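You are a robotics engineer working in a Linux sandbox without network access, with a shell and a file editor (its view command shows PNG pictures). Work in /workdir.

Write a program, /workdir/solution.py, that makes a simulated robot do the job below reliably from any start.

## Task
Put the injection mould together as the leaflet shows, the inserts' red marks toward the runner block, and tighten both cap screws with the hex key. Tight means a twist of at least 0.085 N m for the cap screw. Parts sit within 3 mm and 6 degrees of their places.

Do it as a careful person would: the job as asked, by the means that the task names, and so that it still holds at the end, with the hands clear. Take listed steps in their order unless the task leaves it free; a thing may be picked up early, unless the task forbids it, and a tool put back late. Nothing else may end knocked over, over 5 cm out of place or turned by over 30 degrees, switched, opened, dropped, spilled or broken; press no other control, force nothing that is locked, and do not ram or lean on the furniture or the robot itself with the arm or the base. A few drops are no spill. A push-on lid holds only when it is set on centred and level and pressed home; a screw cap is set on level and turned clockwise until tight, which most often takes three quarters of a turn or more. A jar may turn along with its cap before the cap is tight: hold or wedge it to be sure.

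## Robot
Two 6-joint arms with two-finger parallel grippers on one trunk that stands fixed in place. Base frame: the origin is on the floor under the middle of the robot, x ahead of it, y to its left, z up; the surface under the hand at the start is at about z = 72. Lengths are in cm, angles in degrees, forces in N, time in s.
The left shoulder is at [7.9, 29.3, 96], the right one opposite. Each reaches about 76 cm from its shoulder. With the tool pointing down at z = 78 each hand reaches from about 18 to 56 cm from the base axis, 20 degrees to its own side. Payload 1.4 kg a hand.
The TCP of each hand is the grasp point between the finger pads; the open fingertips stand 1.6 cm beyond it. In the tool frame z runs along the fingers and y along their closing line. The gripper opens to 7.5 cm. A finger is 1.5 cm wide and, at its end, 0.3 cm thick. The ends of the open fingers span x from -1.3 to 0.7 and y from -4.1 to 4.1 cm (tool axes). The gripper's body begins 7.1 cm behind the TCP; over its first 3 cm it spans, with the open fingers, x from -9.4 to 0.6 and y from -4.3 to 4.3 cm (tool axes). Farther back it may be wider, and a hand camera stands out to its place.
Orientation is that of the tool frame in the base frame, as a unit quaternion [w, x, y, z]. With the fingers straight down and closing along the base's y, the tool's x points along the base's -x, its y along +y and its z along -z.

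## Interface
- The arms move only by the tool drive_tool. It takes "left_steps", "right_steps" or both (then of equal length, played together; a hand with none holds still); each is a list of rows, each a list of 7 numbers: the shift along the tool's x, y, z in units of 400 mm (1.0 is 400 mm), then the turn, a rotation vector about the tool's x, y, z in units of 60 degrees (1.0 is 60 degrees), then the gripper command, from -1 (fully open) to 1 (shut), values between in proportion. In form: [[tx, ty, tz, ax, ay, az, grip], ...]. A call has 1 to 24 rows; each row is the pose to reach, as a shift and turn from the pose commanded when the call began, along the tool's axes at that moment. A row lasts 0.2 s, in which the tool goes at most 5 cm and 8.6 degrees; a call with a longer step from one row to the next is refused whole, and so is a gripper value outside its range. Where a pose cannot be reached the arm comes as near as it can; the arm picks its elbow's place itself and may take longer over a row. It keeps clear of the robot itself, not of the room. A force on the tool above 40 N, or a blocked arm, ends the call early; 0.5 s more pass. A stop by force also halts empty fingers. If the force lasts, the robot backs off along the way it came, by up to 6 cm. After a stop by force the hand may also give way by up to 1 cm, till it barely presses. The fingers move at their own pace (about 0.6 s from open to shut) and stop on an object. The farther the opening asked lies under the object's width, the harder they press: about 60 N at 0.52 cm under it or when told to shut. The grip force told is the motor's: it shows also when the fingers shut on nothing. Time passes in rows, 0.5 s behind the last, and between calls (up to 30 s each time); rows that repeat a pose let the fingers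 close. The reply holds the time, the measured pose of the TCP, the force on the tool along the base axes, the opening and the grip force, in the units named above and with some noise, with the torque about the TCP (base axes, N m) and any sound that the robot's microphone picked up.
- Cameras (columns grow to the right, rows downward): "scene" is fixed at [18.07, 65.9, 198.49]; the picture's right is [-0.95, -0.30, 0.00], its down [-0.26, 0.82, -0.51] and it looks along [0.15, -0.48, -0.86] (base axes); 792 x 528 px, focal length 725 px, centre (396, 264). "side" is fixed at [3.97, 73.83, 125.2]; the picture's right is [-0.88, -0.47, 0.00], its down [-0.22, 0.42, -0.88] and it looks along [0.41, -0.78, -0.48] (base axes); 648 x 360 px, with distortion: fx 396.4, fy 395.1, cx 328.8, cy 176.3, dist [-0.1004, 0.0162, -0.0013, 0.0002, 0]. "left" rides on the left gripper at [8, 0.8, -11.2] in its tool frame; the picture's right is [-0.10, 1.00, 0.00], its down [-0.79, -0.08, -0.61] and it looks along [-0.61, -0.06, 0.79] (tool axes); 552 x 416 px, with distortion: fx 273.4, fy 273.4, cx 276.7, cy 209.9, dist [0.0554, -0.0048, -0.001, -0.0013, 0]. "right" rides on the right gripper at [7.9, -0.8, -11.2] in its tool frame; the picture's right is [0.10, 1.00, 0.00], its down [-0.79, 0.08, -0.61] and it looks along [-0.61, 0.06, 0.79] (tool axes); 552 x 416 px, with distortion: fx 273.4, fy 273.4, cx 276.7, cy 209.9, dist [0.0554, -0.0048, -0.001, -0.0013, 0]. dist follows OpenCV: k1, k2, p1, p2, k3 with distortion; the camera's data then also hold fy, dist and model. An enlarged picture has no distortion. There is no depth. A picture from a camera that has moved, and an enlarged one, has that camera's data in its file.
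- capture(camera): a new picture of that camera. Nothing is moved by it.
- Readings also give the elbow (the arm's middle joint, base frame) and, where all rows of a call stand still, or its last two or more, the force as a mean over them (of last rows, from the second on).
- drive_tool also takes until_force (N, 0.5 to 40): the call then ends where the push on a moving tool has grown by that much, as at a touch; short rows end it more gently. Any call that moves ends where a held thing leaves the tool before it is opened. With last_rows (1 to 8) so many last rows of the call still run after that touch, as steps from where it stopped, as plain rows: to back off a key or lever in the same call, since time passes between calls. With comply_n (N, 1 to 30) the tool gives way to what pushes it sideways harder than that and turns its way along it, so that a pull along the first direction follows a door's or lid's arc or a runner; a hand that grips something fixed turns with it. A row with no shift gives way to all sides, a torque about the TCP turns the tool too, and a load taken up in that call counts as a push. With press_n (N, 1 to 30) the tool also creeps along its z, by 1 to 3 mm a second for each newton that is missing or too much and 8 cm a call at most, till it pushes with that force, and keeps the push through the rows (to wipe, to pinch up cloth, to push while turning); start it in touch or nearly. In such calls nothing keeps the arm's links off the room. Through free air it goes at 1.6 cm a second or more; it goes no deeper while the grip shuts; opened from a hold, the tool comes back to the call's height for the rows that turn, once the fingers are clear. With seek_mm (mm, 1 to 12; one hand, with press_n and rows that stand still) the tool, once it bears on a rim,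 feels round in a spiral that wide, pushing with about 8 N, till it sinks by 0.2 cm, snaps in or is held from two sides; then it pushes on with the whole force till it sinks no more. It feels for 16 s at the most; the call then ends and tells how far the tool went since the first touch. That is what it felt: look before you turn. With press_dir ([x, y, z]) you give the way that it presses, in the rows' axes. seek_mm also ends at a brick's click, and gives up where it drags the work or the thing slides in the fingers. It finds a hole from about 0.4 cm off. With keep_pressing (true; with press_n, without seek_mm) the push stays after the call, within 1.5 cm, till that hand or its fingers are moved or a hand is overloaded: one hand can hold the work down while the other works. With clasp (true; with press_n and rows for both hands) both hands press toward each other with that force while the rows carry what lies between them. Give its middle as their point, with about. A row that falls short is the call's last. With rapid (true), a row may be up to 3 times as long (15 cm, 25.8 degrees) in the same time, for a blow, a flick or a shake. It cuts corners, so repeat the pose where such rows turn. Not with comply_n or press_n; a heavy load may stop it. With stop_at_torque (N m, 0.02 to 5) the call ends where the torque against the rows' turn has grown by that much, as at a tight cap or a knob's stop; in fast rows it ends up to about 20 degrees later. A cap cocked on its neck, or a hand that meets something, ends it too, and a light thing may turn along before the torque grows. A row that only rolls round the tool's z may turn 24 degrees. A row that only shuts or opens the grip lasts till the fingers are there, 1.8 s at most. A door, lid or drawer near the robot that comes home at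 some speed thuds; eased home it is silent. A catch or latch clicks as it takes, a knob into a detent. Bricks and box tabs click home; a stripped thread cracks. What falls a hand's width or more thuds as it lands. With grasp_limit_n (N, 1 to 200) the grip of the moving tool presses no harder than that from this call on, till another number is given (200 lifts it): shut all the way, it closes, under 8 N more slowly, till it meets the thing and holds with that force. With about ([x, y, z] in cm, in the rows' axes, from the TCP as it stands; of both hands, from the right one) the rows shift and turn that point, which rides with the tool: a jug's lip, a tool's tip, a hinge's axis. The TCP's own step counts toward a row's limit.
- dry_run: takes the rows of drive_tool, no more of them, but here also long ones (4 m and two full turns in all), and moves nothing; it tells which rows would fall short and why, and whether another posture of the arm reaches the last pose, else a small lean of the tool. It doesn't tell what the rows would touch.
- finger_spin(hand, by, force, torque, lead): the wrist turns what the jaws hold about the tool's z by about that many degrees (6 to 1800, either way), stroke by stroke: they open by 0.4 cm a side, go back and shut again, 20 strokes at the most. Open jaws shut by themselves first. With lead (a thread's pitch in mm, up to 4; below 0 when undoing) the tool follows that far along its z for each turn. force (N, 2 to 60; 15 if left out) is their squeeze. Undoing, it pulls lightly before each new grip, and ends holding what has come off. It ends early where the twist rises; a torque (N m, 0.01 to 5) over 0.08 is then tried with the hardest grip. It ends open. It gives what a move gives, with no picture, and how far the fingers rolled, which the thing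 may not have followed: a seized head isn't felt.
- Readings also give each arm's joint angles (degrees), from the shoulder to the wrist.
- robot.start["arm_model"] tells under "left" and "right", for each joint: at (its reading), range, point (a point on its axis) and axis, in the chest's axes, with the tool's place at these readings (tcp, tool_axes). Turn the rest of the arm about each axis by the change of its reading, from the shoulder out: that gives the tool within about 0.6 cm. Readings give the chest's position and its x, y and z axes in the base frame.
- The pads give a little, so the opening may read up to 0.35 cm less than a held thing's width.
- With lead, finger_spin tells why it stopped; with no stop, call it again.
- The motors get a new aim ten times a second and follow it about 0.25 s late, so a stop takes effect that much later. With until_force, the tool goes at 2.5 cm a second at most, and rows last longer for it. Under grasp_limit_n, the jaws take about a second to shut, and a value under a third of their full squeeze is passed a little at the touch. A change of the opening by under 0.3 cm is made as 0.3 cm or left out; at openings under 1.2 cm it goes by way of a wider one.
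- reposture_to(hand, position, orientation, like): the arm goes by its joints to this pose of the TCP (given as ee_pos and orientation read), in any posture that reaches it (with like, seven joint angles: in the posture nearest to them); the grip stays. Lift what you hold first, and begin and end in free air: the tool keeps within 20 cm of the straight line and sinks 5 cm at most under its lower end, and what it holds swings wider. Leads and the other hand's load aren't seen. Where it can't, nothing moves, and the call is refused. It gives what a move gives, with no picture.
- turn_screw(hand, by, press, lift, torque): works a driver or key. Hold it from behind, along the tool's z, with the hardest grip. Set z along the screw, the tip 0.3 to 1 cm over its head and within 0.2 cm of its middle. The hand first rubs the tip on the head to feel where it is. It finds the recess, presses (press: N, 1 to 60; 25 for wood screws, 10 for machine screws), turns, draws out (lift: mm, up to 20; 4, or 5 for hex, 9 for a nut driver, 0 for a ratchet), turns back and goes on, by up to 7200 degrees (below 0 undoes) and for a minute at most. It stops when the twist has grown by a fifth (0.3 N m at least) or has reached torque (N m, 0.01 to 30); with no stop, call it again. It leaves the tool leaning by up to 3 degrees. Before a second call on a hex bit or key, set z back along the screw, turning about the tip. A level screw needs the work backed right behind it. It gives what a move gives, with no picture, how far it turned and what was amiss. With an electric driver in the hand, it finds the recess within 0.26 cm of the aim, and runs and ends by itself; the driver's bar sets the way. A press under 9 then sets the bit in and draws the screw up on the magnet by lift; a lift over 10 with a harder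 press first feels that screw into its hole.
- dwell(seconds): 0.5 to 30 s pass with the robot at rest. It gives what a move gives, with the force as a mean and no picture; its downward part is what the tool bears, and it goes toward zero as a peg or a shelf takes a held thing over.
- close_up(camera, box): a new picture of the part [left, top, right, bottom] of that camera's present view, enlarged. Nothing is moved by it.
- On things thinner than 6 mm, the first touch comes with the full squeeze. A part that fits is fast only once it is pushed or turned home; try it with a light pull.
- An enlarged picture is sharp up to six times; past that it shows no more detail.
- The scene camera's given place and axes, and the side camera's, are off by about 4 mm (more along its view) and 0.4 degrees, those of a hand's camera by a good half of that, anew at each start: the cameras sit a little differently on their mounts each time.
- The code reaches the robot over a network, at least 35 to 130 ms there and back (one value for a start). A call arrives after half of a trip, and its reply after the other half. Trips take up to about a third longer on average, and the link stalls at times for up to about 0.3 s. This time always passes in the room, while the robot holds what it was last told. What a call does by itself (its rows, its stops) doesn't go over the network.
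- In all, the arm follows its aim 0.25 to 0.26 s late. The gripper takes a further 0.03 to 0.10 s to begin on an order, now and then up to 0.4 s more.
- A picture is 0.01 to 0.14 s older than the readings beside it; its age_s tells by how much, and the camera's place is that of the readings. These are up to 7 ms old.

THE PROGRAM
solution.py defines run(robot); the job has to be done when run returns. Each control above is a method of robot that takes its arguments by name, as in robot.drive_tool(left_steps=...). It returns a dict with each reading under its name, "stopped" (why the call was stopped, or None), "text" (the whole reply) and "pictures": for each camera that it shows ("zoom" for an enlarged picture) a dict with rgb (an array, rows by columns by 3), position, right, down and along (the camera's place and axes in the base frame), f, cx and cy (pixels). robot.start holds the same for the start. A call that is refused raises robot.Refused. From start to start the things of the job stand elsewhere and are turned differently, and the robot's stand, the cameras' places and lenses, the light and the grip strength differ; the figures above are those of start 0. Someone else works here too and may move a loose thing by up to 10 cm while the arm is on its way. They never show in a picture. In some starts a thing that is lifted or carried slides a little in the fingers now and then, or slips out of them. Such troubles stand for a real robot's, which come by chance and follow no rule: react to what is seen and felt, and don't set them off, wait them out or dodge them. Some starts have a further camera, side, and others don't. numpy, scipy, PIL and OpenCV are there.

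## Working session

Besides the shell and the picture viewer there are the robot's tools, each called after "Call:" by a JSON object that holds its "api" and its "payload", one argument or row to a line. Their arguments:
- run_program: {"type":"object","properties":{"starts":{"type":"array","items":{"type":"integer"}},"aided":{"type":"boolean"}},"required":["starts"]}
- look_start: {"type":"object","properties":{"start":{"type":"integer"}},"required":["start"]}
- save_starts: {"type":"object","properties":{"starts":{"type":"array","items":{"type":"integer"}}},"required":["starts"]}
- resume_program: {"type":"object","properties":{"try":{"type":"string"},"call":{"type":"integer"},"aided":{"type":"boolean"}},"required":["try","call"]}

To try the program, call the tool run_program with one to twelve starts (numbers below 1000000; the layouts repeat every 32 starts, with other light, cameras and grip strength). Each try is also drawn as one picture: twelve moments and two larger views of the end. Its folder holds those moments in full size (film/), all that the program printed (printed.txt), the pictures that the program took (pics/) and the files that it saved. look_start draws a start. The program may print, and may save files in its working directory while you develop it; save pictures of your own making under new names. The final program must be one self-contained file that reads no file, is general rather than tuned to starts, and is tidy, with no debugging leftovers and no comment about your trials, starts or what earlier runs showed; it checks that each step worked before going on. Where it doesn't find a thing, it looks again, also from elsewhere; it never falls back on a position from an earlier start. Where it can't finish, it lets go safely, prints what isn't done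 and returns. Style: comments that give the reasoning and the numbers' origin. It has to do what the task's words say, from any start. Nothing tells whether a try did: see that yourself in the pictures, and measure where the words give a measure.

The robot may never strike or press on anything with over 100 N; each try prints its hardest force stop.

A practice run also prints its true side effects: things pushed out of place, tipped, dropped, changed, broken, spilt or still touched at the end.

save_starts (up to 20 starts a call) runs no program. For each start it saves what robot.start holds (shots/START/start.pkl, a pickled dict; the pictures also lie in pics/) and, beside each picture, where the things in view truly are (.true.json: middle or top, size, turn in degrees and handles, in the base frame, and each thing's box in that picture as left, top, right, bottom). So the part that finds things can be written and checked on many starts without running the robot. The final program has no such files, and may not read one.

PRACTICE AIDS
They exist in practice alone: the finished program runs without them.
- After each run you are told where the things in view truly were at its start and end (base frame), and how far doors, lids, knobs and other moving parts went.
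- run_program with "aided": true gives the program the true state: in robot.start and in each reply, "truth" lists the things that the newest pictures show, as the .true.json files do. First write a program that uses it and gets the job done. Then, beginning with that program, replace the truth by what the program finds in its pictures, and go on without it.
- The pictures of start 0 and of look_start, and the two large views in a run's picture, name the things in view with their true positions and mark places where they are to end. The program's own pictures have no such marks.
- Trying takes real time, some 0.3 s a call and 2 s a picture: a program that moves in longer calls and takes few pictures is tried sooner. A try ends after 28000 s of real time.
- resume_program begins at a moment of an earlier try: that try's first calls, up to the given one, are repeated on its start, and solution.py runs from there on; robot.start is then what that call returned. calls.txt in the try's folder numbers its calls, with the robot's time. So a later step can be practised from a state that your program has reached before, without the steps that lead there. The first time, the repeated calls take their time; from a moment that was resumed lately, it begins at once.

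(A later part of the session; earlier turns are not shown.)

```bash
cd /workdir && cat src/55_finding.py
```

```text
# ---------------------------------------------------------------- finding the station and the parts

TABLE_AREA = ((-19.5, 24.0), (-56.0, 54.0))     # where a loose part can be, in front of the leaflet
DIRECTIONS = 8


class Evidence:
    """For each pixel and each direction, how much speaks for an edge there that nothing known explains."""

    def __init__(self, view, level, outlined=(), covered=()):
        self.view, self.level = view, level
        angles = np.arange(DIRECTIONS) * np.pi / DIRECTIONS
        across = (edge_response(view, level) @ np.float32([np.cos(angles), np.sin(angles)])) ** 2
        known = np.zeros(across.shape[:2], np.uint8)
        for body in outlined:
            for u, v in self.pixels(Outline(view, body, [], most=3000).uv):
                cv2.circle(known, (int(u), int(v)), 3, 1, -1)
        for body, T in [(b, b.T) for b in covered] + [(b, view.T @ b.T) for b in view.hiders]:
            for solid in body.shape.solids:
                if at(inv(view.T) @ T, solid.corners)[:, 2].min() > 1:
                    hull = cv2.convexHull(self.pixels(view.project(at(T, solid.corners))))
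                    cv2.polylines(cv2.fillConvexPoly(known, hull, 1), [hull], True, 1, 7)
        across[known > 0] = 0
        self.across = cv2.dilate(across, np.ones((3, 3)))
        # An edge of a shape gains where the picture has one, and loses where the picture is plain.
        gain = np.where(known[..., None] > 0, -0.1, self.across - 0.35).transpose(2, 0, 1)
        self.border = 60
        self.gain = np.pad(gain, ((0, 0), (self.border,) * 2, (self.border,) * 2), constant_values=-0.1).astype(np.float32)

    def pixels(self, uv):
        return np.round((uv + 0.5) / self.level - 0.5).astype(np.int32)

    def has_corners(self, points, reach):
        """Whether edges of two directions lie within reach (cm) of each point: a shadow's or a table's edge has one."""
        found = []
        for point, (u, v) in zip(points, self.pixels(self.view.project(points))):
            n = int(reach * self.view.scale(point) / self.level)
            best = self.across[max(v - n, 0):v + n + 1, max(u - n, 0):u + n + 1].max((0, 1), initial=0)
            found.append(np.minimum(best, np.roll(best, DIRECTIONS // 2)).max() > 0.42)
        return np.array(found, bool)

    def scores(self, shape, poses, reach):
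        """How well a shape fits at each pose, shifted across the view by up to reach (cm); and those shifted poses."""
        view, eye, middle = self.view, self.view.T[:3, 3], poses[:, :3, 3].mean(0)
        eyes = np.einsum("hji,hj->hi", poses[:, :3, :3], eye - poses[:, :3, 3])
        edges = np.array([visible_edges(shape, tuple(e)) for e in np.round(6 * unit(eyes)).tolist()])
        local = inv(view.T) @ poses
        begin, end = (view.pixels((p @ local[:, :3, :3].transpose(0, 2, 1) + local[:, None, :3, 3]).reshape(-1, 3))
                      for p in (edges[..., :3], edges[..., :3] + edges[..., 3:]))
        along, scale = end - begin, view.scale(middle)
        direction = np.round(np.arctan2(-along[:, 0], along[:, 1]) / np.pi * DIRECTIONS).astype(int) % DIRECTIONS
        n = min(int(reach * scale / self.level / 2) + 1, self.border // 4)
        _, rows, columns = self.gain.shape
        u, v = np.clip(self.pixels(begin) + self.border, 2 * n, (columns - 1 - 2 * n, rows - 1 - 2 * n)).T
        shifts = 2 * np.array(list(itertools.product(range(-n, n + 1), repeat=2)))
        index = ((direction * rows + v) * columns + u).astype(np.int32)[:, None] + (shifts @ (1, columns)).astype(np.int32)
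        length = (np.linalg.norm(along, axis=1) / scale).astype(np.float32).reshape(len(poses), 1, -1)
        total = (length @ self.gain.take(index).reshape(len(poses), -1, len(shifts)))[:, 0]
        moved = poses.copy()
        moved[:, :3, 3] = view.on_level(view.project(middle) + self.level * shifts, middle[2])[total.argmax(1)] - middle + poses[:, :3, 3]
        return total.max(1), moved


@functools.lru_cache(None)
def visible_edges(shape, toward):
    """Sixty-four pieces (beginning, extent) of the edges that a shape shows to a far eye."""
    eye = 30 * unit(toward)
    edges = shape.seen_from(eye)
    edges = edges[::max(1, len(edges) // 400)] * np.r_[np.ones(10), max(1, len(edges) // 400)]
    for solid in shape.solids:
        edges = edges[~solid.hides(edges[:, :3], eye, -0.04)]
    way = np.cumsum(edges[:, 10])
    picked = edges[np.searchsorted(way, (np.arange(64) + 0.5) / 64 * way[-1])]
    return np.c_[picked[:, :3], picked[:, 3:6] * way[-1] / 64]


def find_station(bench):
    """Looks for the bolster with the right hand's camera, and takes the station's frame from it."""
    arm = bench.arms[1]
    for y, lean in ((-16, 15), (-8, 22), (-26, 8)):
        bench.travel(arm, joints_for(arm.side, pose(rot(-lean * Y) @ DOWN, (33, y, 97))))
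        view = arm.picture()
        evidence, found = Evidence(view, 2), []
        grid = np.array([(x, y, 0) for x in range(-15, 16, 3) for y in range(-24, 25, 3)], float)
        for spot in grid[view.inside(view.project(grid), 20)]:
            poses = np.array([pose(rot(yaw * Z), spot) for yaw in range(-24, 25, 3)])
            scores, poses = evidence.scores(bench.bolster.shape, poses, 1.8)
            found.append((scores.max(), poses[scores.argmax()]))
        for _, T in sorted(found, key=lambda f: -f[0])[:3]:
            view.T = inv(T) @ arm.camera()
            good, share, information = align(view, bench.fixtures, spread(0.7, 0.7, 1, 2, 2, 2), [], camera=True)
            if good > 150 and share > 0.65:
                # How much of the turn is the station's and how much the arm's error is left to the filter.
                arm.base = shift(view.T[:3, 3] - arm.camera()[:3, 3]) @ arm.base
                arm.correct(view.T, information, *arm.camera_doubt())
                bench.arms[0].base = arm.base
                return
    raise Setback("the bolster is nowhere to be seen")


def support(bench, points):
    """The height of what lies under each point: the table, the mat, or the top of what is fixed on it."""
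    level = np.full(len(points), TABLE)
    for body in bench.fixtures + [p for p in bench.parts if p.fitted and not p.kind.round]:
        for solid in body.shape.solids:
            corners = at(body.T, solid.corners)
            over = ((points[:, :2] > corners[:, :2].min(0)) & (points[:, :2] < corners[:, :2].max(0))).all(1)
            level[over] = np.maximum(level[over], corners[:, 2].max())
    return level


def way_off_mat(point, reach):
    """The direction across the mat's edge, if that is within reach of the point."""
    beyond = np.array([MAT_X[0] - point[0], point[0] - MAT_X[1], MAT_Y[0] - point[1], point[1] - MAT_Y[1]])
    return (-X, X, -Y, Y)[beyond.argmax()] if abs(beyond.max()) < reach else None


def ways_to_lie(kind, spot):
    """A part across the mat's edge is tilted, a pin there maybe against it."""
    outward = way_off_mat(spot, min(kind.radius, 6) + 1)
    if outward is None:
        return kind.lies.copy()
    tilts = (0, 4, 8, 13) if kind is PLATE else (-16, 0, 9, 18, 30) if kind.radius < 2 else (0, 9, 18)
    return np.concatenate([turn(tilt * np.cross(Z, outward)) @ kind.lies for tilt in tilts])


def best_unlike(kind, scores, poses, count):
    """The best-scored poses, no two of them turned alike."""
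    found = []
    for _ in range(count):
        best = scores.argmax()
        found.append((scores[best], kind, poses[best]))
        alike = np.einsum("hij,sij->hs", poses[:, :3, :3], (poses[best] @ kind.turns)[:, :3, :3]).max(1) > 2.92
        scores = np.where(alike, -np.inf, scores)
    return found


def guesses(evidence, kinds, spot, reach, count=1):
    """The likeliest (score, kind, pose) of a part that is seen against this spot of the ground."""
    eye, found = evidence.view.T[:3, 3], []
    for kind in kinds:
        poses = ways_to_lie(kind, spot)
        middles = poses[:, :3, :3] @ kind.middle
        poses[:, :3, 3] = spot + np.outer(middles[:, 2] + poses[:, 2, 3], (eye - spot) / (eye - spot)[2]) - middles
        found += best_unlike(kind, *evidence.scores(kind.shape, poses, reach), count)
    return sorted(found, key=lambda f: -f[0])


def resting_doubt(part, sideways, turned, upward=0.05):
    """How unsure a lying part's pose is: it stays on what it rests on, and that is level except at the mat's edge."""
    tilted = 0.8 if way_off_mat(part.middle(), part.kind.radius) is None else max(0.8, turned / 1.5)
    return carried(spread(sideways, sideways, upward, tilted, tilted, turned), inv(part.T) @ shift(part.middle()))


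def settle(bench, part, way):
    """Moves a part that was seen along a line till it rests on something. Where all
    under it is level, it can only lie in one of its kind's ways, and is set so."""
    kind = part.kind
    for _ in range(3):
        skin = at(part.T, kind.skin)
        level = support(bench, skin)
        part.T = shift(way / way[2] * (level - skin[:, 2]).max()) @ part.T
        up = kind.ups[(kind.ups @ part.T[2, :3]).argmax()]
        if kind.round:      # it may have rolled by any angle
            up = np.r_[unit(part.T[2, :2]) * norm(up[:2]), up[2]]
        if np.ptp(level) < 0.1 and angle_between(up, part.T[2, :3]) < 9:
            part.T = part.T @ turn_about(kind.middle, swing(up, part.T[2, :3]))


def colour(view, points):
    return np.median(view.sample(view.project(points)[None])[0], 0) + 5


def has_its_colours(view, part):
    """Copper and brass are warm; pins, screws, ring and key nearly black; steel is neither warm nor the mat's green."""
    inside = np.concatenate([s.centre + k * (s.corners - s.centre) for s in part.shape.solids for k in (0.2, 0.5, 0.8)])
    red, green, blue = colour(view, at(part.T, inside))
    if part.kind in (BRASS, RUNNER):
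        return red > 1.35 * blue
    dark = red + green + blue < 2.1 * np.median(view.rgb[::8, ::8])
    return red < 1.35 * blue and (dark if part.kind in (CORE, SCREW, RING, KEY) else green < 0.57 * (red + blue))


def marks_agree(view, part):
    """Whether an insert's red marks show where its pose has them; one that stands shows them from all sides."""
    red, green, _ = colour(view, at(part.T, [(-1.9, y, 2.42) for y in (-1.3, -1, -0.7, 0.7, 1, 1.3)]))
    return part.kind is not INSERT or red > 1.1 * green or (part.lost and part.T[2, 2] < 0.8)


def certainty(bench, view, part):
    """The share of a fitted part's edges that the picture shows, lessened if one of its sides is
    wanting (a long straight edge would pass for a block) or if much of it is out of sight."""
    outline, points = view.outlines[0], part.points()
    sides = [outline.good[facing].mean() for way in circle(1.0, n=8)[:, :2]
             for facing in [outline.normal @ way > 0.6] if facing.sum() > 5]
    shown = (view.inside(view.project(points)) & ~view.hidden(points, bench.fixtures[1:] + bench.lying_about(part))).mean()
    return has_its_colours(view, part) * marks_agree(view, part) * min(part.match, min(sides, default=0) + 0.35, shown + 0.3)


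def identify(bench, arm, points, least):
    """Settles in an enlarged picture which missing part lies about these points, and how.
    Tells whether something was seen there that is worth another look."""
    missing = {p.kind: p for p in bench.missing() if p.lost or not p.kind.homes}
    for _ in range(2):
        view = arm.picture(points, 1.5)
        eye, middle = view.T[:3, 3], (points.min(0) + points.max(0)) / 2
        spot = view.on_level(view.project(middle), points[:, 2].min())[0]
        evidence = Evidence(view, max(1.0, view.scale(middle) / 15), bench.fixtures, bench.lying_about())
        fits = []
        for score, kind, T in guesses(evidence, missing, spot, 1.0, 8):
            part = missing[kind]
            part.T = T
            if score > 0 and len(fits) < 8 and has_its_colours(view, part) and bench.track(view, part, resting_doubt(part, 0.15, 4, 0.15)):
                settle(bench, part, eye - middle)
                if bench.track(view, part, resting_doubt(part, 0.05, 2)):
                    fits.append(((part.match - 0.6) * part.length, certainty(bench, view, part), part, part.T))
            part.T = None
        if not fits:
            return False
        _, sure, part, T = max(fits, key=lambda f: (f[1] > least, f[0]))
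        points = at(T, part.kind.points)
        if view.inside(view.project(points)).all():
            break
    if sure > least:
        part.T, part.only_view = T, None
        settle(bench, part, eye - middle)
        if way_off_mat(part.middle(), part.kind.radius + 0.7) is not None or part.lost:
            part.only_view = view
    return 0.4 < sure <= least


def in_plain_view(view, points, bodies=()):
    uv = view.project(points)
    near = np.linalg.norm(points - view.T[:3, 3], axis=1) < 42
    return near & view.inside(uv, 14) & (uv[:, 1] < 0.55 * view.height) & ~view.hidden(points, list(bodies))


def detect(bench, arm, view, least):
    """Finds what missing parts this picture shows: in their racks first, then lying loose. Returns the doubtful places."""
    for part in bench.missing():
        for T in part.kind.homes:
            points = at(T, part.kind.points)
            if in_plain_view(view, points).mean() > 0.9 and all(norm(p.middle() - at(T, part.kind.middle)) > 1 for p in bench.lying_about()):
                part.T, near = T, arm.picture(points)
                if bench.track(near, part, spread(0.15, 0.15, 0.05, 1, 1, 1)) and part.match > least - 0.15 and has_its_colours(near, part):
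                    break
                part.T = None
    kinds = {p.kind for p in bench.missing() if p.lost or not p.kind.homes}
    evidence = Evidence(view, 1, bench.fixtures, bench.lying_about())
    spots = table_grid(bench, 2.0)
    spots = spots[in_plain_view(view, spots) & ((spots[:, 2] <= 0) | any(p.lost for p in bench.missing()))]
    found = [g for spot in spots[evidence.has_corners(spots, 1.8)] for g in guesses(evidence, kinds, spot, 1.1)]
    tried, doubtful = [], []
    for score, kind, T in sorted(found, key=lambda f: -f[0]):
        middle = at(T, kind.middle)
        if score < 0.6 or len(tried) > 9:
            break
        taken = any(min(s.clearance(at(inv(p.T), middle)) for s in p.shape.solids) < 0.8 for p in bench.lying_about())
        if (not taken and all(norm(middle - other) > 2 for other in tried)
                and any(p.kind is kind for p in bench.missing()) and has_its_colours(view, Part(kind, T))):
            tried.append(middle)
            if identify(bench, arm, at(T, kind.points), least):
                doubtful.append(middle)
    return doubtful


def table_grid(bench, step):
    grid = np.array([(x, y, 0) for x in np.arange(*TABLE_AREA[0], step) for y in np.arange(*TABLE_AREA[1], step)])
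    grid[:, 2] = support(bench, grid)
    return grid


def look_toward(bench, spot, variety, arms, unlike=None):
    """Takes a camera to where it has the spot 26 cm off and clear of the fingers, and
    if possible from another side than the eye `unlike`. Returns its arm, or None."""
    options, around = [], {arm: Surroundings(bench, arm, alone=True) for arm in arms}
    for arm in arms:
        sight = at(arm.mount, 26 * unit([0, -0.42, 1]))
        poses = np.array([pose(R, spot - R @ sight) for R in
                          (rot(yaw * Z) @ rot(-lean * Y) @ DOWN for yaw in range(-120, 121, 15) for lean in (-12, 0, 12, 24, 36))])
        costs = pose_costs(arm, poses) + variety * bench.chance.random(len(poses)) + np.abs(arm.joints(poses) - arm.q).max(1) / 150
        if unlike is not None:
            costs += 60 * np.maximum(unit((poses @ arm.mount)[:, :3, 3] - spot) @ unit(unlike - spot) - 0.6, 0) ** 2
        options += [(cost, arm, T) for cost, T in zip(costs, poses) if cost < NEVER and T[2, 3] > 9]
    free = ((arm, T) for _, arm, T in sorted(options, key=lambda o: o[0]) if min(around[arm].room(arm.joints(T), arm.opening)) > 3)
    for arm, T in itertools.islice(free, 3):
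        try:
            bench.go(arm, T)
            return arm
        except Setback as setback:
            print(setback)
    return None


def second_look(bench, part):
    """One picture doesn't tell whether a part is on the mat, beside it or tilted over its edge.
    A second one from another side does. If that shows no such part, it counts as lost."""
    kind, first, middle = part.kind, part.only_view, part.middle()
    sight = unit(middle - first.T[:3, 3])
    points = np.r_[part.points() + sight, part.points() - sight]
    for count in range(3):
        arm = look_toward(bench, middle, 2.5 * count, bench.arms, first.T[:3, 3])
        if arm is None or not bench.look(arm).located:
            continue
        views, others = [first, arm.picture(points)], bench.lying_about(part)
        evidence = [Evidence(v, max(1.0, v.scale(middle) / 15), bench.fixtures, others) for v in views]
        turned = ways_to_lie(kind, middle)
        turned[:, :3, 3] = middle - turned[:, :3, :3] @ kind.middle
        layers = [shift(depth * sight) @ turned for depth in np.arange(-1.2, 1.3, 0.3)]
        scores = np.concatenate([sum(e.scores(kind.shape, poses, 0.2)[0] for e in evidence) for poses in layers])
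        fits = []
        for _, _, T in best_unlike(kind, scores, np.concatenate(layers), 6):
            part.T = T
            fit(views, [part], part, T, np.linalg.inv(resting_doubt(part, 0.3, 9, 0.3)), bench.fixtures + others, 14)
            T, sure, worth = part.T, [], 0
            for view in views:      # each camera's place is a little off, so each picture is judged by itself
                seen = bench.track(view, part, spread(0.05, 0.05, 0.05, 0.3, 0.3, 0.3))
                sure.append(certainty(bench, view, part) if seen else 0)
                part.T, worth = T, worth + (part.match - 0.5) * part.length
            if min(sure) > 0.6:
                fits.append((worth, T))
        if fits:
            part.T, part.only_view = max(fits, key=lambda f: f[0])[1], None
            return settle(bench, part, Z)
    part.T, part.only_view, part.lost = None, None, True


def search(bench, enough, near, rounds=3):
    """Looks over the table, from a place outward, till enough() has been found. Each round
    looks from other sides, and is a little less particular."""
    def settled():
        if enough():
            for part in bench.lying_about():
                if part.only_view is not None:
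                    second_look(bench, part)
        return enough()
    cells = table_grid(bench, 3.0)
    neighbours = np.linalg.norm(cells[:, None] - cells, axis=2) < 9
    for count in range(rounds):
        unseen, doubtful, second_looks = np.ones(len(cells), bool), [], 0
        while (doubtful or unseen.any()) and not settled():
            again = bool(doubtful)
            if again:
                spot, second_looks = doubtful.pop(), second_looks + 1
            else:
                worth = (neighbours @ unseen.astype(float)) * unseen * np.exp(-np.linalg.norm(cells - near, axis=1) / 20)
                spot = cells[worth.argmax()]
            unseen &= np.linalg.norm(cells - spot, axis=1) > 5
            arm = look_toward(bench, spot, 2.5 * (count + again), bench.arms)
            if arm is not None:
                view = bench.look(arm)
                doubtful += detect(bench, arm, view, 0.76 - 0.06 * count)
                doubtful = [d for k, d in enumerate(doubtful) if second_looks < 8 and all(norm(d - e) > 4 for e in doubtful[:k])
                            and not (again and norm(d - spot) < 4) and all(norm(d - p.middle()) > 2.5 for p in bench.lying_about())]
                unseen &= ~in_plain_view(view, cells + 0.5 * Z, bench.fixtures[1:] + bench.lying_about())
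        for part in bench.missing():
            part.lost = True
    return settled()
```

```bash
cd /workdir && cat src/60_handling.py src/65_screws.py
```

```text
# ---------------------------------------------------------------- taking a part and putting it somewhere

def raised(T, rise=HOVER):
    return shift(0, 0, rise) @ T


def slide(arm, T, step=0.6):
    # Friction and sag leave the hand within 0.7 cm. To go on from farther off could drag the mould along.
    arm.arrive(arm.line(T, step), 1.3)


def rise(arm, height=HOVER):
    slide(arm, raised(arm.tool(), height), 0.8)


def close_in(arm, T, locate, sideways, height):
    """Brings the pads to their place at T(), looking again after every step."""
    lag, blocked, stuck, floor = np.zeros(3), 0, 0, arm.floor.copy()
    for _ in range(9):
        miss, before = arm.miss(T(), PADS), arm.q
        if blocked < 2 and (abs(miss[2]) > height or norm(miss[:2]) > 0.5 or abs(miss[3]) > 5):
            target = shift(lag) @ T()
            slide(arm, target)
            lag = np.clip(0.5 * lag + 0.6 * arm.miss(target, PADS)[:3], -0.3, 0.3)
            blocked += miss[2] < -height and arm.tool()[2, 3] > arm.tool(before)[2, 3] - 0.04     # a fingertip is on the table
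        elif stuck < 3 and arm.nudge(miss[[0, 1, 3]], arm.sweep(PADS)[[0, 1, 3]], (sideways, 2.0)):
            stuck = stuck + 1 if np.abs(arm.q - before)[3:].max() < 0.04 else 0
        else:
            break
        locate()
    if stuck > 1:        # what held the wrist was not its own friction
        arm.floor = floor
    if norm(arm.miss(T(), PADS)[:3]) > 0.6:
        raise Setback(f"the {arm.name} hand doesn't get to its place")


def reach_round(bench, part, move):
    """Puts the open fingers round a part. It is measured anew after every step of the hand."""
    arm, G = move.arm, move.approach
    part.T = move.begin
    arm.set_grip(move.opening[0])
    bench.go(arm, raised(part.T @ G))
    bench.look(arm)

    def locate(doubt=0.15):
        # A picture tells little of distance and tilt. So that these can't drift, each fit begins with the tilt
        # that the part was found with, and where its line of sight passes closest by the place that it was found at.
        middle, turned = at(move.begin, part.kind.middle), rotvec(part.T[:3, :3] @ move.begin[:3, :3].T) * Z
        off, sight, tie = part.middle() - middle, part.middle() - arm.camera()[:3, 3], weights(0.3, 0.3, 0.1)
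        part.T = shift(off - sight * (sight @ tie @ off) / (sight @ tie @ sight)) @ turn_about(middle, rot(turned)) @ move.begin
        if not bench.track(arm.picture(part.points()), part, resting_doubt(part, doubt, 12 * doubt, 0.1)):
            raise Setback(f"the {part.kind.name} isn't where it was")
    locate(0.3)
    # First to where the fingertips are just over the part, then down round it.
    over = part.points()[:, 2].max() + 0.45 - at(part.T @ G, [(0.6, 0, 1.6), (-0.5, 0, 1.6)])[:, 2].min()
    close_in(arm, lambda: raised(part.T @ G, over), locate, 0.15, 0.4)
    close_in(arm, lambda: part.T @ G, locate, 0.12, 0.13)


def take(bench, part, move):
    arm, G = move.arm, move.grasp.G
    reach_round(bench, part, move)
    arm.set_grip(0)
    if abs(arm.opening - move.grasp.width + 0.1) > 0.3:
        raise Setback(f"the fingers didn't close on the {part.kind.name}")
    # Closing centres the part and turns it square to the pads; the rest stays as it was seen.
    off = twist(inv(shift(PADS)) @ inv(arm.tool()) @ part.T @ G @ shift(PADS)) * (1, 0, 1, 0, 1, 0)
    arm.held, arm.held_width = part, arm.opening
    arm.grasp = arm.gripped = shift(PADS) @ from_twist(off) @ inv(shift(PADS)) @ inv(G)
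    rise(arm)
    if not bench.measure_grasp(arm, arm.picture(at(arm.tool() @ arm.grasp, part.kind.points), 0.8)):
        raise Setback(f"the {part.kind.name} isn't held as it should be")


def watch(bench, arm):
    """A picture that shows both the held part and what is under it."""
    points = at(arm.tool() @ arm.grasp, arm.held.kind.points)
    bench.measure_grasp(arm, bench.look(arm, np.r_[points, points - Z], 3.0))


def line_up(bench, arm, T, within):
    """Brings the held part to where the shoulder alone will lower it onto T, and tells how far that
    is. On a straight way down the joints break loose one after another, and the part strays by
    2 or 3 mm; a single joint's arc is slanted, but sure."""
    lag, touch, stuck, floor = np.zeros(3), 0.0, 0, arm.floor.copy()
    for _ in range(18):
        foot, held, before = arm.grasp[:3, 3], arm.held, arm.q
        sweep, miss = arm.sweep(foot), arm.miss(T @ inv(arm.grasp), foot)
        slant = sweep[:3, 1] / sweep[2, 1]
        landing = np.array([[1, 0, -slant[0], 0], [0, 1, -slant[1], 0], [0, 0, 0, 1]])
        gap = held.points()[:, 2].min() - T[2, 3] - touch
        if stuck > 2 and gap < 0.45:      # the wrist doesn't budge: the part is lower than it seems, and touches
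            touch, gap, stuck, arm.floor = touch + gap, 0, 0, floor.copy()
        if gap < 0.2:
            back_off(arm, 0.5 - gap)
        elif gap > 1.05 or norm((landing @ miss)[:2]) > 0.6 or angle_between(held.T[:3, 2], T[:3, 2]) > 2.5:
            target = shift((0.6 + touch) * slant + lag) @ T @ inv(arm.grasp)
            if gap < 0.6:
                back_off(arm, 0.9 - gap)
            slide(arm, target)
            lag = 0.5 * lag + 0.6 * arm.miss(target, foot)[:3]
        elif arm.nudge(landing @ miss, landing @ sweep, within):
            stuck = stuck + 1 if np.abs(arm.q - before)[3:].max() < 0.04 else 0
        else:
            break
        watch(bench, arm)
    return -miss[2] - touch


def shaken(arm, aims, size, roll=0.0):
    """The aims with a circling of the wrist laid over them, by so many degrees more than its friction."""
    phase = np.arange(len(aims))[:, None] * np.pi / 4 - (0, np.pi / 2, 0)
    circling = np.clip(1.42 * np.cos(phase * (1, 1, 1.5)), -1, 1) * (arm.friction()[3:] + np.c_[size]) * (1, 1, roll)
    return aims + np.pad(circling, ((0, 0), (3, 0)))


def shoulder_aims(arm, rise):
    """Aims with which the shoulder alone raises the fingertips so far."""
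    step = rise / arm.sweep(PADS)[2, 1]
    return arm.q + np.outer(np.sign(step) * arm.friction()[1] + step * np.array([0.3, 0.6, 1, 1]), np.eye(6)[1])


def dip(arm, gap, force):
    """Aims that lower the held part across a gap by the shoulder alone, and press it down lightly."""
    aims = shoulder_aims(arm, -gap - 0.1)
    aims[-1] -= force * arm.sweep(arm.grasp[:3, 3])[2] / RAD / 100 * SOFTNESS * (0, 1, 1, 1, 1, 0)
    return aims


def try_rim(arm, gap, roll):
    """Sets the held part on a rim. The wrist then circles more and more, so that the part slides
    round till it drops in, and the arm follows it down a little."""
    aims = dip(arm, gap, 2.0)
    lower = aims[-1] + arm.joints(raised(arm.tool(), -0.7)) - arm.q
    lower[2] += np.sign(lower[2] - aims[-1, 2]) * arm.friction()[2]
    circles = np.r_[np.tile(aims[-1], (16, 1)), np.linspace(aims[-1], lower, 8)]
    arm.drive([*aims, *shaken(arm, circles, np.r_[np.linspace(0.1, 0.8, 16), np.full(8, 0.3)], roll), lower])


def back_off(arm, height):
    """Up by the shoulder alone. It breaks loose in steps of some millimetres, or not at once."""
    begin = arm.tool()[2, 3]
    for more in (0, 0.15, 0.3, 0.5):
        left = height - (arm.tool()[2, 3] - begin)
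        if left > 0.4 * height:
            arm.drive(shoulder_aims(arm, left + more))


def press_down(arm, T, roll):
    """Lowers the held part along its guide to a little under T, shaking it so that it can't wedge."""
    path = arm.line(raised(T, -0.5) @ inv(arm.grasp), 0.2)
    aims = np.r_[path, np.tile(path[-1], (6, 1))] + np.sign(path[-1] - arm.q) * arm.friction() * (0, 1, 1, 0, 0, 0)
    arm.drive([*shaken(arm, aims, np.full(len(aims), 0.1), roll), aims[-1]])


def let_go(arm, opening):
    part, arm.held = arm.held, None
    part.T = arm.tool() @ arm.grasp
    arm.drive([arm.q])
    arm.set_grip(opening)
    rise(arm)


def seat(bench, arm, goal, rims):
    """Lowers the held part into its place, past the rims: the heights over that place at which it can catch."""
    part, rims = arm.held, list(rims)
    top, roll = rims[-1], 0.0 if part.kind.round else 1.0
    within = (0.05, 3.0 if part.kind.round or part.kind is KEY else min(0.35, 2.5 / part.kind.radius))
    misses, presses, error, aside = 0, 0, np.zeros(3), np.zeros(3)
    watch(bench, arm)
    while misses < 7:
        if rims:
            target = raised(goal, rims[0])
            try_rim(arm, line_up(bench, arm, shift(error + aside) @ target, within), roll)
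            watch(bench, arm)
            off = part.T[:3, 3] - target[:3, 3]
            if off[2] - error[2] < -min(0.4, 0.6 * rims[0]):
                rims, aside = rims[1:], np.zeros(3)
                continue
            # It rests on the rim, so its height is known: what the picture says beyond that is an error
            # along the line of sight. The next try aims against the miss, and a little round about.
            sight = part.T[:3, 3] - arm.camera()[:3, 3]
            error = sight / sight[2] * np.clip(off[2], -0.3, 0.15)
            missed, misses = (off - error - aside) * (1, 1, 0), misses + 1
            aside = -0.5 * unit(missed) * min(norm(missed), 0.2) + 0.06 * (misses > 1) * (rot(110 * misses * Z) @ X)
        elif part.T[2, 3] - goal[2, 3] - error[2] < (0.1, 0.2, 0.3, top - 0.45)[presses]:
            return
        elif presses < 3:
            press_down(arm, goal, roll)
            presses += 1
            watch(bench, arm)
        else:
            rise(arm, 1.5)
            rims, misses, presses = [top], misses + 1, 0
            watch(bench, arm)
    raise Setback(f"the {part.kind.name} doesn't go in")


def fit_in(bench, move, rims):
    arm, part, goal = move.arm, move.arm.held, move.end
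    bench.go(arm, raised(goal, rims[0] + 2) @ inv(arm.grasp))
    bench.look(arm)
    seat(bench, arm, goal, rims)
    let_go(arm, move.opening[1])
    bench.look(arm)
    part.T = goal = raised(goal, -part.kind.drop)
    seen = bench.track(bench.look(arm, part.points(), 1.5), part, spread(0.03, 0.03, 0.2, 0.5, 0.5, 0.7))
    if not seen or norm(part.T[:3, 3] - goal[:3, 3]) > 0.25:
        raise Setback(f"the {part.kind.name} isn't in its place")


def lay_down(bench, move):
    arm, part = move.arm, move.arm.held
    bench.go(arm, raised(move.end) @ inv(arm.grasp))
    bench.look(arm)
    if not bench.measure_grasp(arm, arm.picture(at(arm.tool() @ arm.grasp, part.kind.points), 0.8)):
        raise Setback(f"the {part.kind.name} isn't held as it should be")
    slide(arm, raised(move.end, 0.3) @ inv(arm.grasp))
    bench.look(arm)
    now, then = (at(T, part.kind.points)[:, 2].min() for T in (arm.tool() @ arm.grasp, move.end))
    arm.drive(dip(arm, now - then, 1.5))
    let_go(arm, move.opening[1])
    part.T = shift(*(part.T[:2, 3] - move.end[:2, 3]), 0) @ move.end
    bench.look(arm)
    if not bench.track(arm.picture(part.points()), part, resting_doubt(part, 0.2, 4)) or part.match < 0.65:
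        raise Setback(f"the {part.kind.name} didn't stay as it was laid")


def put_aside(bench, move):
    """Lays the held part down on the mat, wherever the grasp that it is in allows."""
    arm, part = move.arm, move.arm.held
    if move.grasp is WORKING_GRASP:
        return lay_down(bench, move)
    places = stopovers(bench, part, 8) + ([] if part.kind.homes else [move.begin])
    poses = (np.reshape(places, (-1, 1, 4, 4)) @ part.kind.turns).reshape(-1, 4, 4)
    costs, around = pose_costs(arm, poses @ move.grasp.G), Surroundings(bench, arm)
    for k in np.argsort(costs)[:60]:
        cramped, opening = hand_room(around, poses[k] @ move.grasp.G, move.grasp.width)
        if costs[k] + cramped < NEVER:
            return lay_down(bench, Move(arm, move.grasp, move.begin, poses[k], (opening, opening), False))
    raise Setback(f"there is no room for laying the {part.kind.name} down")
# ---------------------------------------------------------------- running the screws down and tightening them

THREAD = 360 * (SCREW_START - SCREW_HOME) / 0.1       # degrees to go, at a pitch of 1 mm
LIGHT_GRIP = 9       # N; the pads then slip on a screw's head at about 0.035 N m, well under "tight"


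def recess_angle(bench, view, screw):
    """The heading of the flats in a screw's recess, or None if they don't show. The recess's
    far walls and floor have edges in six directions, so the picture's slopes are averaged sixfold."""
    before = screw.T
    if not bench.track(view, screw, spread(0.08, 0.08, 0.2, 0.3, 0.3, 1)):
        return None
    top, screw.T = at(screw.T, SCREW_LENGTH * Z), before
    x, y = np.meshgrid(*[np.linspace(-0.4, 0.4, 65)] * 2)
    grid = np.dstack([x, y, 0 * x])
    grey = view.sample(view.project(top + grid.reshape(-1, 3)).reshape(65, 65, 2)).mean(2)
    slope = np.dstack(np.gradient(cv2.GaussianBlur(grey, (0, 0), 1.2))) @ (1j, 1)
    far = grid @ unit((top - view.T[:3, 3]) * (1, 1, 0)) > -0.05
    weight = np.abs(slope) ** 2 * far * (np.hypot(x, y) < 0.26)
    mean = (weight * np.exp(6j * np.angle(slope))).sum() / (weight.sum() + 1e-9)
    return np.angle(mean) / RAD / 6 if abs(mean) > 0.25 else None


def clockwise_turns(bench, arm, T, G, every=1):
    """The longest run of turns of the pose T about its z, 5 degrees apart and clockwise, in which
    the tool at G is within reach and the arm is clear of all. It begins at one of every so many."""
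    turns = np.array([T @ turn(angle * Z) for angle in range(240, -181, -5)])
    around, spare = Surroundings(bench, arm, alone=True), np.array([4, 4, 1.5, 4, 4, 4])
    free = [(np.abs(q - (LOWEST + HIGHEST) / 2) < (HIGHEST - LOWEST) / 2 - spare).all() and q[2] > 36
            and min(around.room(arm.joints(raised(tool, 2)), 1.0, load=False)) > 0.5
            for tool, q in zip(turns @ G, arm.joints(turns @ G))] + [False]
    return max((turns[k:free.index(False, k)] for k in range(0, len(turns), every)), key=len)


def odd_steps(most):
    """How many 5-degree steps make the longest odd multiple of 30 degrees that is no more than so many."""
    return int(most - 6) // 12 * 12 + 6


def finger_stroke(bench, arm, screw):
    """The tool's poses for one stroke, the fingertips just over the plate. A far screw needs a leaning hand.
    A stroke is an odd multiple of 30 degrees, so that the hexagon shows whether the screw has followed."""
    best = []
    for lean in (0, 15, 25, 35):
        G = Grasp(1.0, 0.18 + 0.3 * np.sin(lean * RAD), (0.3 if lean else 0.05, 0, 1.6), lean=-lean).G
        turns = clockwise_turns(bench, arm, shift(*screw.T[:2, 3], PLATE_TOP), G)
        count = odd_steps(len(turns) - 1) + 1
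        if count > len(best):
            best = turns[(len(turns) - count) // 2:][:count] @ G
    if len(best) == 0:
        raise Setback("a cap screw is out of reach")
    return best


def look_into(bench, arm, screw, tool):
    """Brings the hand over a screw, and tells the heading of its flats."""
    try:
        bench.go(arm, raised(tool, 2.5))
    except Setback as setback:
        print(setback)
        return None
    bench.look(arm)
    return recess_angle(bench, arm.picture(screw.points()), screw)


def twirl(bench, arm, screw, stroke, force):
    """One stroke of the fingers on a screw's head. False if they didn't get hold of it."""
    def locate():
        bench.look(arm, at(screw.T, circle(0.5, SCREW_LENGTH)), 3.0)
    held = False
    try:
        if norm(arm.miss(raised(stroke[0], 2.5), PADS)[:3]) > 2:
            return False
        close_in(arm, lambda: raised(stroke[0], 1.3), locate, 0.25, 0.5)
        close_in(arm, lambda: stroke[0], locate, 0.3, 0.13)
        arm.set_grip(0, grasp_limit_n=force)
        arm.drive([arm.q] * 2)
        held = abs(arm.opening - 0.95) < 0.2
        if held:
            arm.follow(arm.joints(stroke[1:]))
    except Setback as setback:
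        print(setback)
    arm.set_grip(2.0, grasp_limit_n=200)
    rise(arm, 2.5)
    return held


def run_down(bench):
    """Turns both screws in with the fingertips, and leaves the last 35 to 95 degrees to the key. They stand beyond
    the inserts that carry the plate, so one that got far ahead would lever it up: the one behind is turned next."""
    arm, screws = bench.arms[1], [p for p in bench.parts if p.kind is SCREW]
    strokes = {screw: finger_stroke(bench, arm, screw) for screw in screws}
    turned, hitches, last = dict.fromkeys(screws, 0), dict.fromkeys(screws, 0), dict.fromkeys(screws, (None, 0))
    arm.set_grip(2.0)
    while screws:
        screw = min(screws, key=turned.get)
        flats, (before, asked) = look_into(bench, arm, screw, strokes[screw][0]), last[screw]
        lost = 0 if None in (flats, before) else wrap(flats - before + asked, 60)
        stuck = abs(lost) > 20
        turned[screw] -= asked if stuck else lost
        hitches[screw] += stuck
        screw.T = shift(*screw.T[:2, 3], SCREW_START - turned[screw] / 3600)
        steps = odd_steps(min(len(strokes[screw]) - 1, (THREAD - 35 - turned[screw]) / 5))
        if steps < 0 or (stuck and turned[screw] > THREAD - 300):
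            screws.remove(screw)
        elif hitches[screw] > 5:
            raise Setback("a cap screw doesn't run down")
        elif twirl(bench, arm, screw, strokes[screw][:steps + 1], LIGHT_GRIP + 3 * hitches[screw]):
            last[screw] = flats, 5 * steps
            turned[screw] += 5 * steps
        else:
            last[screw] = None, 0
            hitches[screw] += 1


def key_thickness(bench, arm):
    """How much thicker than its shape the held key looks. The camera looks between the jaws,
    so this grows by 0.04 cm as the hexagon rolls onto its corners there."""
    view = arm.picture(at(arm.tool() @ arm.grasp, [0 * Z, 3.5 * Z]), 0.3)
    if not bench.measure_grasp(arm, view):
        raise Setback("the hex key isn't held as it should be")
    return 2 * view.outlines[0].swell / view.scale(arm.held.T[:3, 3])


def draw_key_out(arm, head):
    """A key that is wound up binds in the recess. It is turned back by its play of 5 degrees, and shaken out."""
    for back in (5.0, 1.5, 1.0):
        slide(arm, turn_about(head, rot(back * Z)) @ arm.tool())
        path = arm.line(raised(arm.tool(), 1.3), 0.12)
        aims = path + np.sign(path[-1] - arm.q) * arm.friction() * (0, 1, 1, 0, 0, 0)
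        arm.drive([*shaken(arm, aims, np.full(len(aims), 0.1)), aims[-1]])
        if (arm.tool() @ arm.grasp)[2, 3] > head[2] + 0.2:
            return rise(arm, 1.5)
    raise Setback("the hex key is stuck in a screw")


def work_key(bench, arm, screw, flats):
    """Turns a screw in with the held key, stroke by stroke, till the key rolls in the jaws. The arm can't feel
    so small a twist, but the hardest grip gives way at about 0.23 N m, over twice "tight", and that shows.
    Returns the heading that the screw's flats would have if the key had not rolled."""
    head, thin, narrow = at(screw.T, SCREW_LENGTH * Z), None, arm.opening
    for _ in range(8):
        floor = pose(rot(wrap(flats - 30, 60) * Z), head - RECESS_DEPTH * Z)
        turns = clockwise_turns(bench, arm, floor, inv(arm.grasp), 12)
        if len(turns) < 5:
            raise Setback("a cap screw is out of the key's reach")
        bench.go(arm, raised(turns[0], 2) @ inv(arm.grasp))
        bench.look(arm)
        seat(bench, arm, turns[0], [RECESS_DEPTH])
        if norm(arm.held.T[:2, 3] - head[:2]) > 0.45:
            raise Setback("the hex key has missed the screw")
        thin, rolled = key_thickness(bench, arm) if thin is None else thin, 0
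        pressed = raised(arm.tool(), -0.6)       # by about 2.5 N
        for step in range(1, len(turns)):
            arm.follow([arm.joints(turn_about(head, rot(-5 * step * Z)) @ pressed)])
            wider = abs(key_thickness(bench, arm) - thin) > 0.022 or arm.opening - narrow > 0.03
            rolled = rolled + 1 if wider else 0
            if rolled == 2:
                break
        flats = heading(arm.held.T[:3, 0]) + 30
        draw_key_out(arm, head)
        if rolled:
            return flats
    raise Setback("a cap screw doesn't get tight")
```

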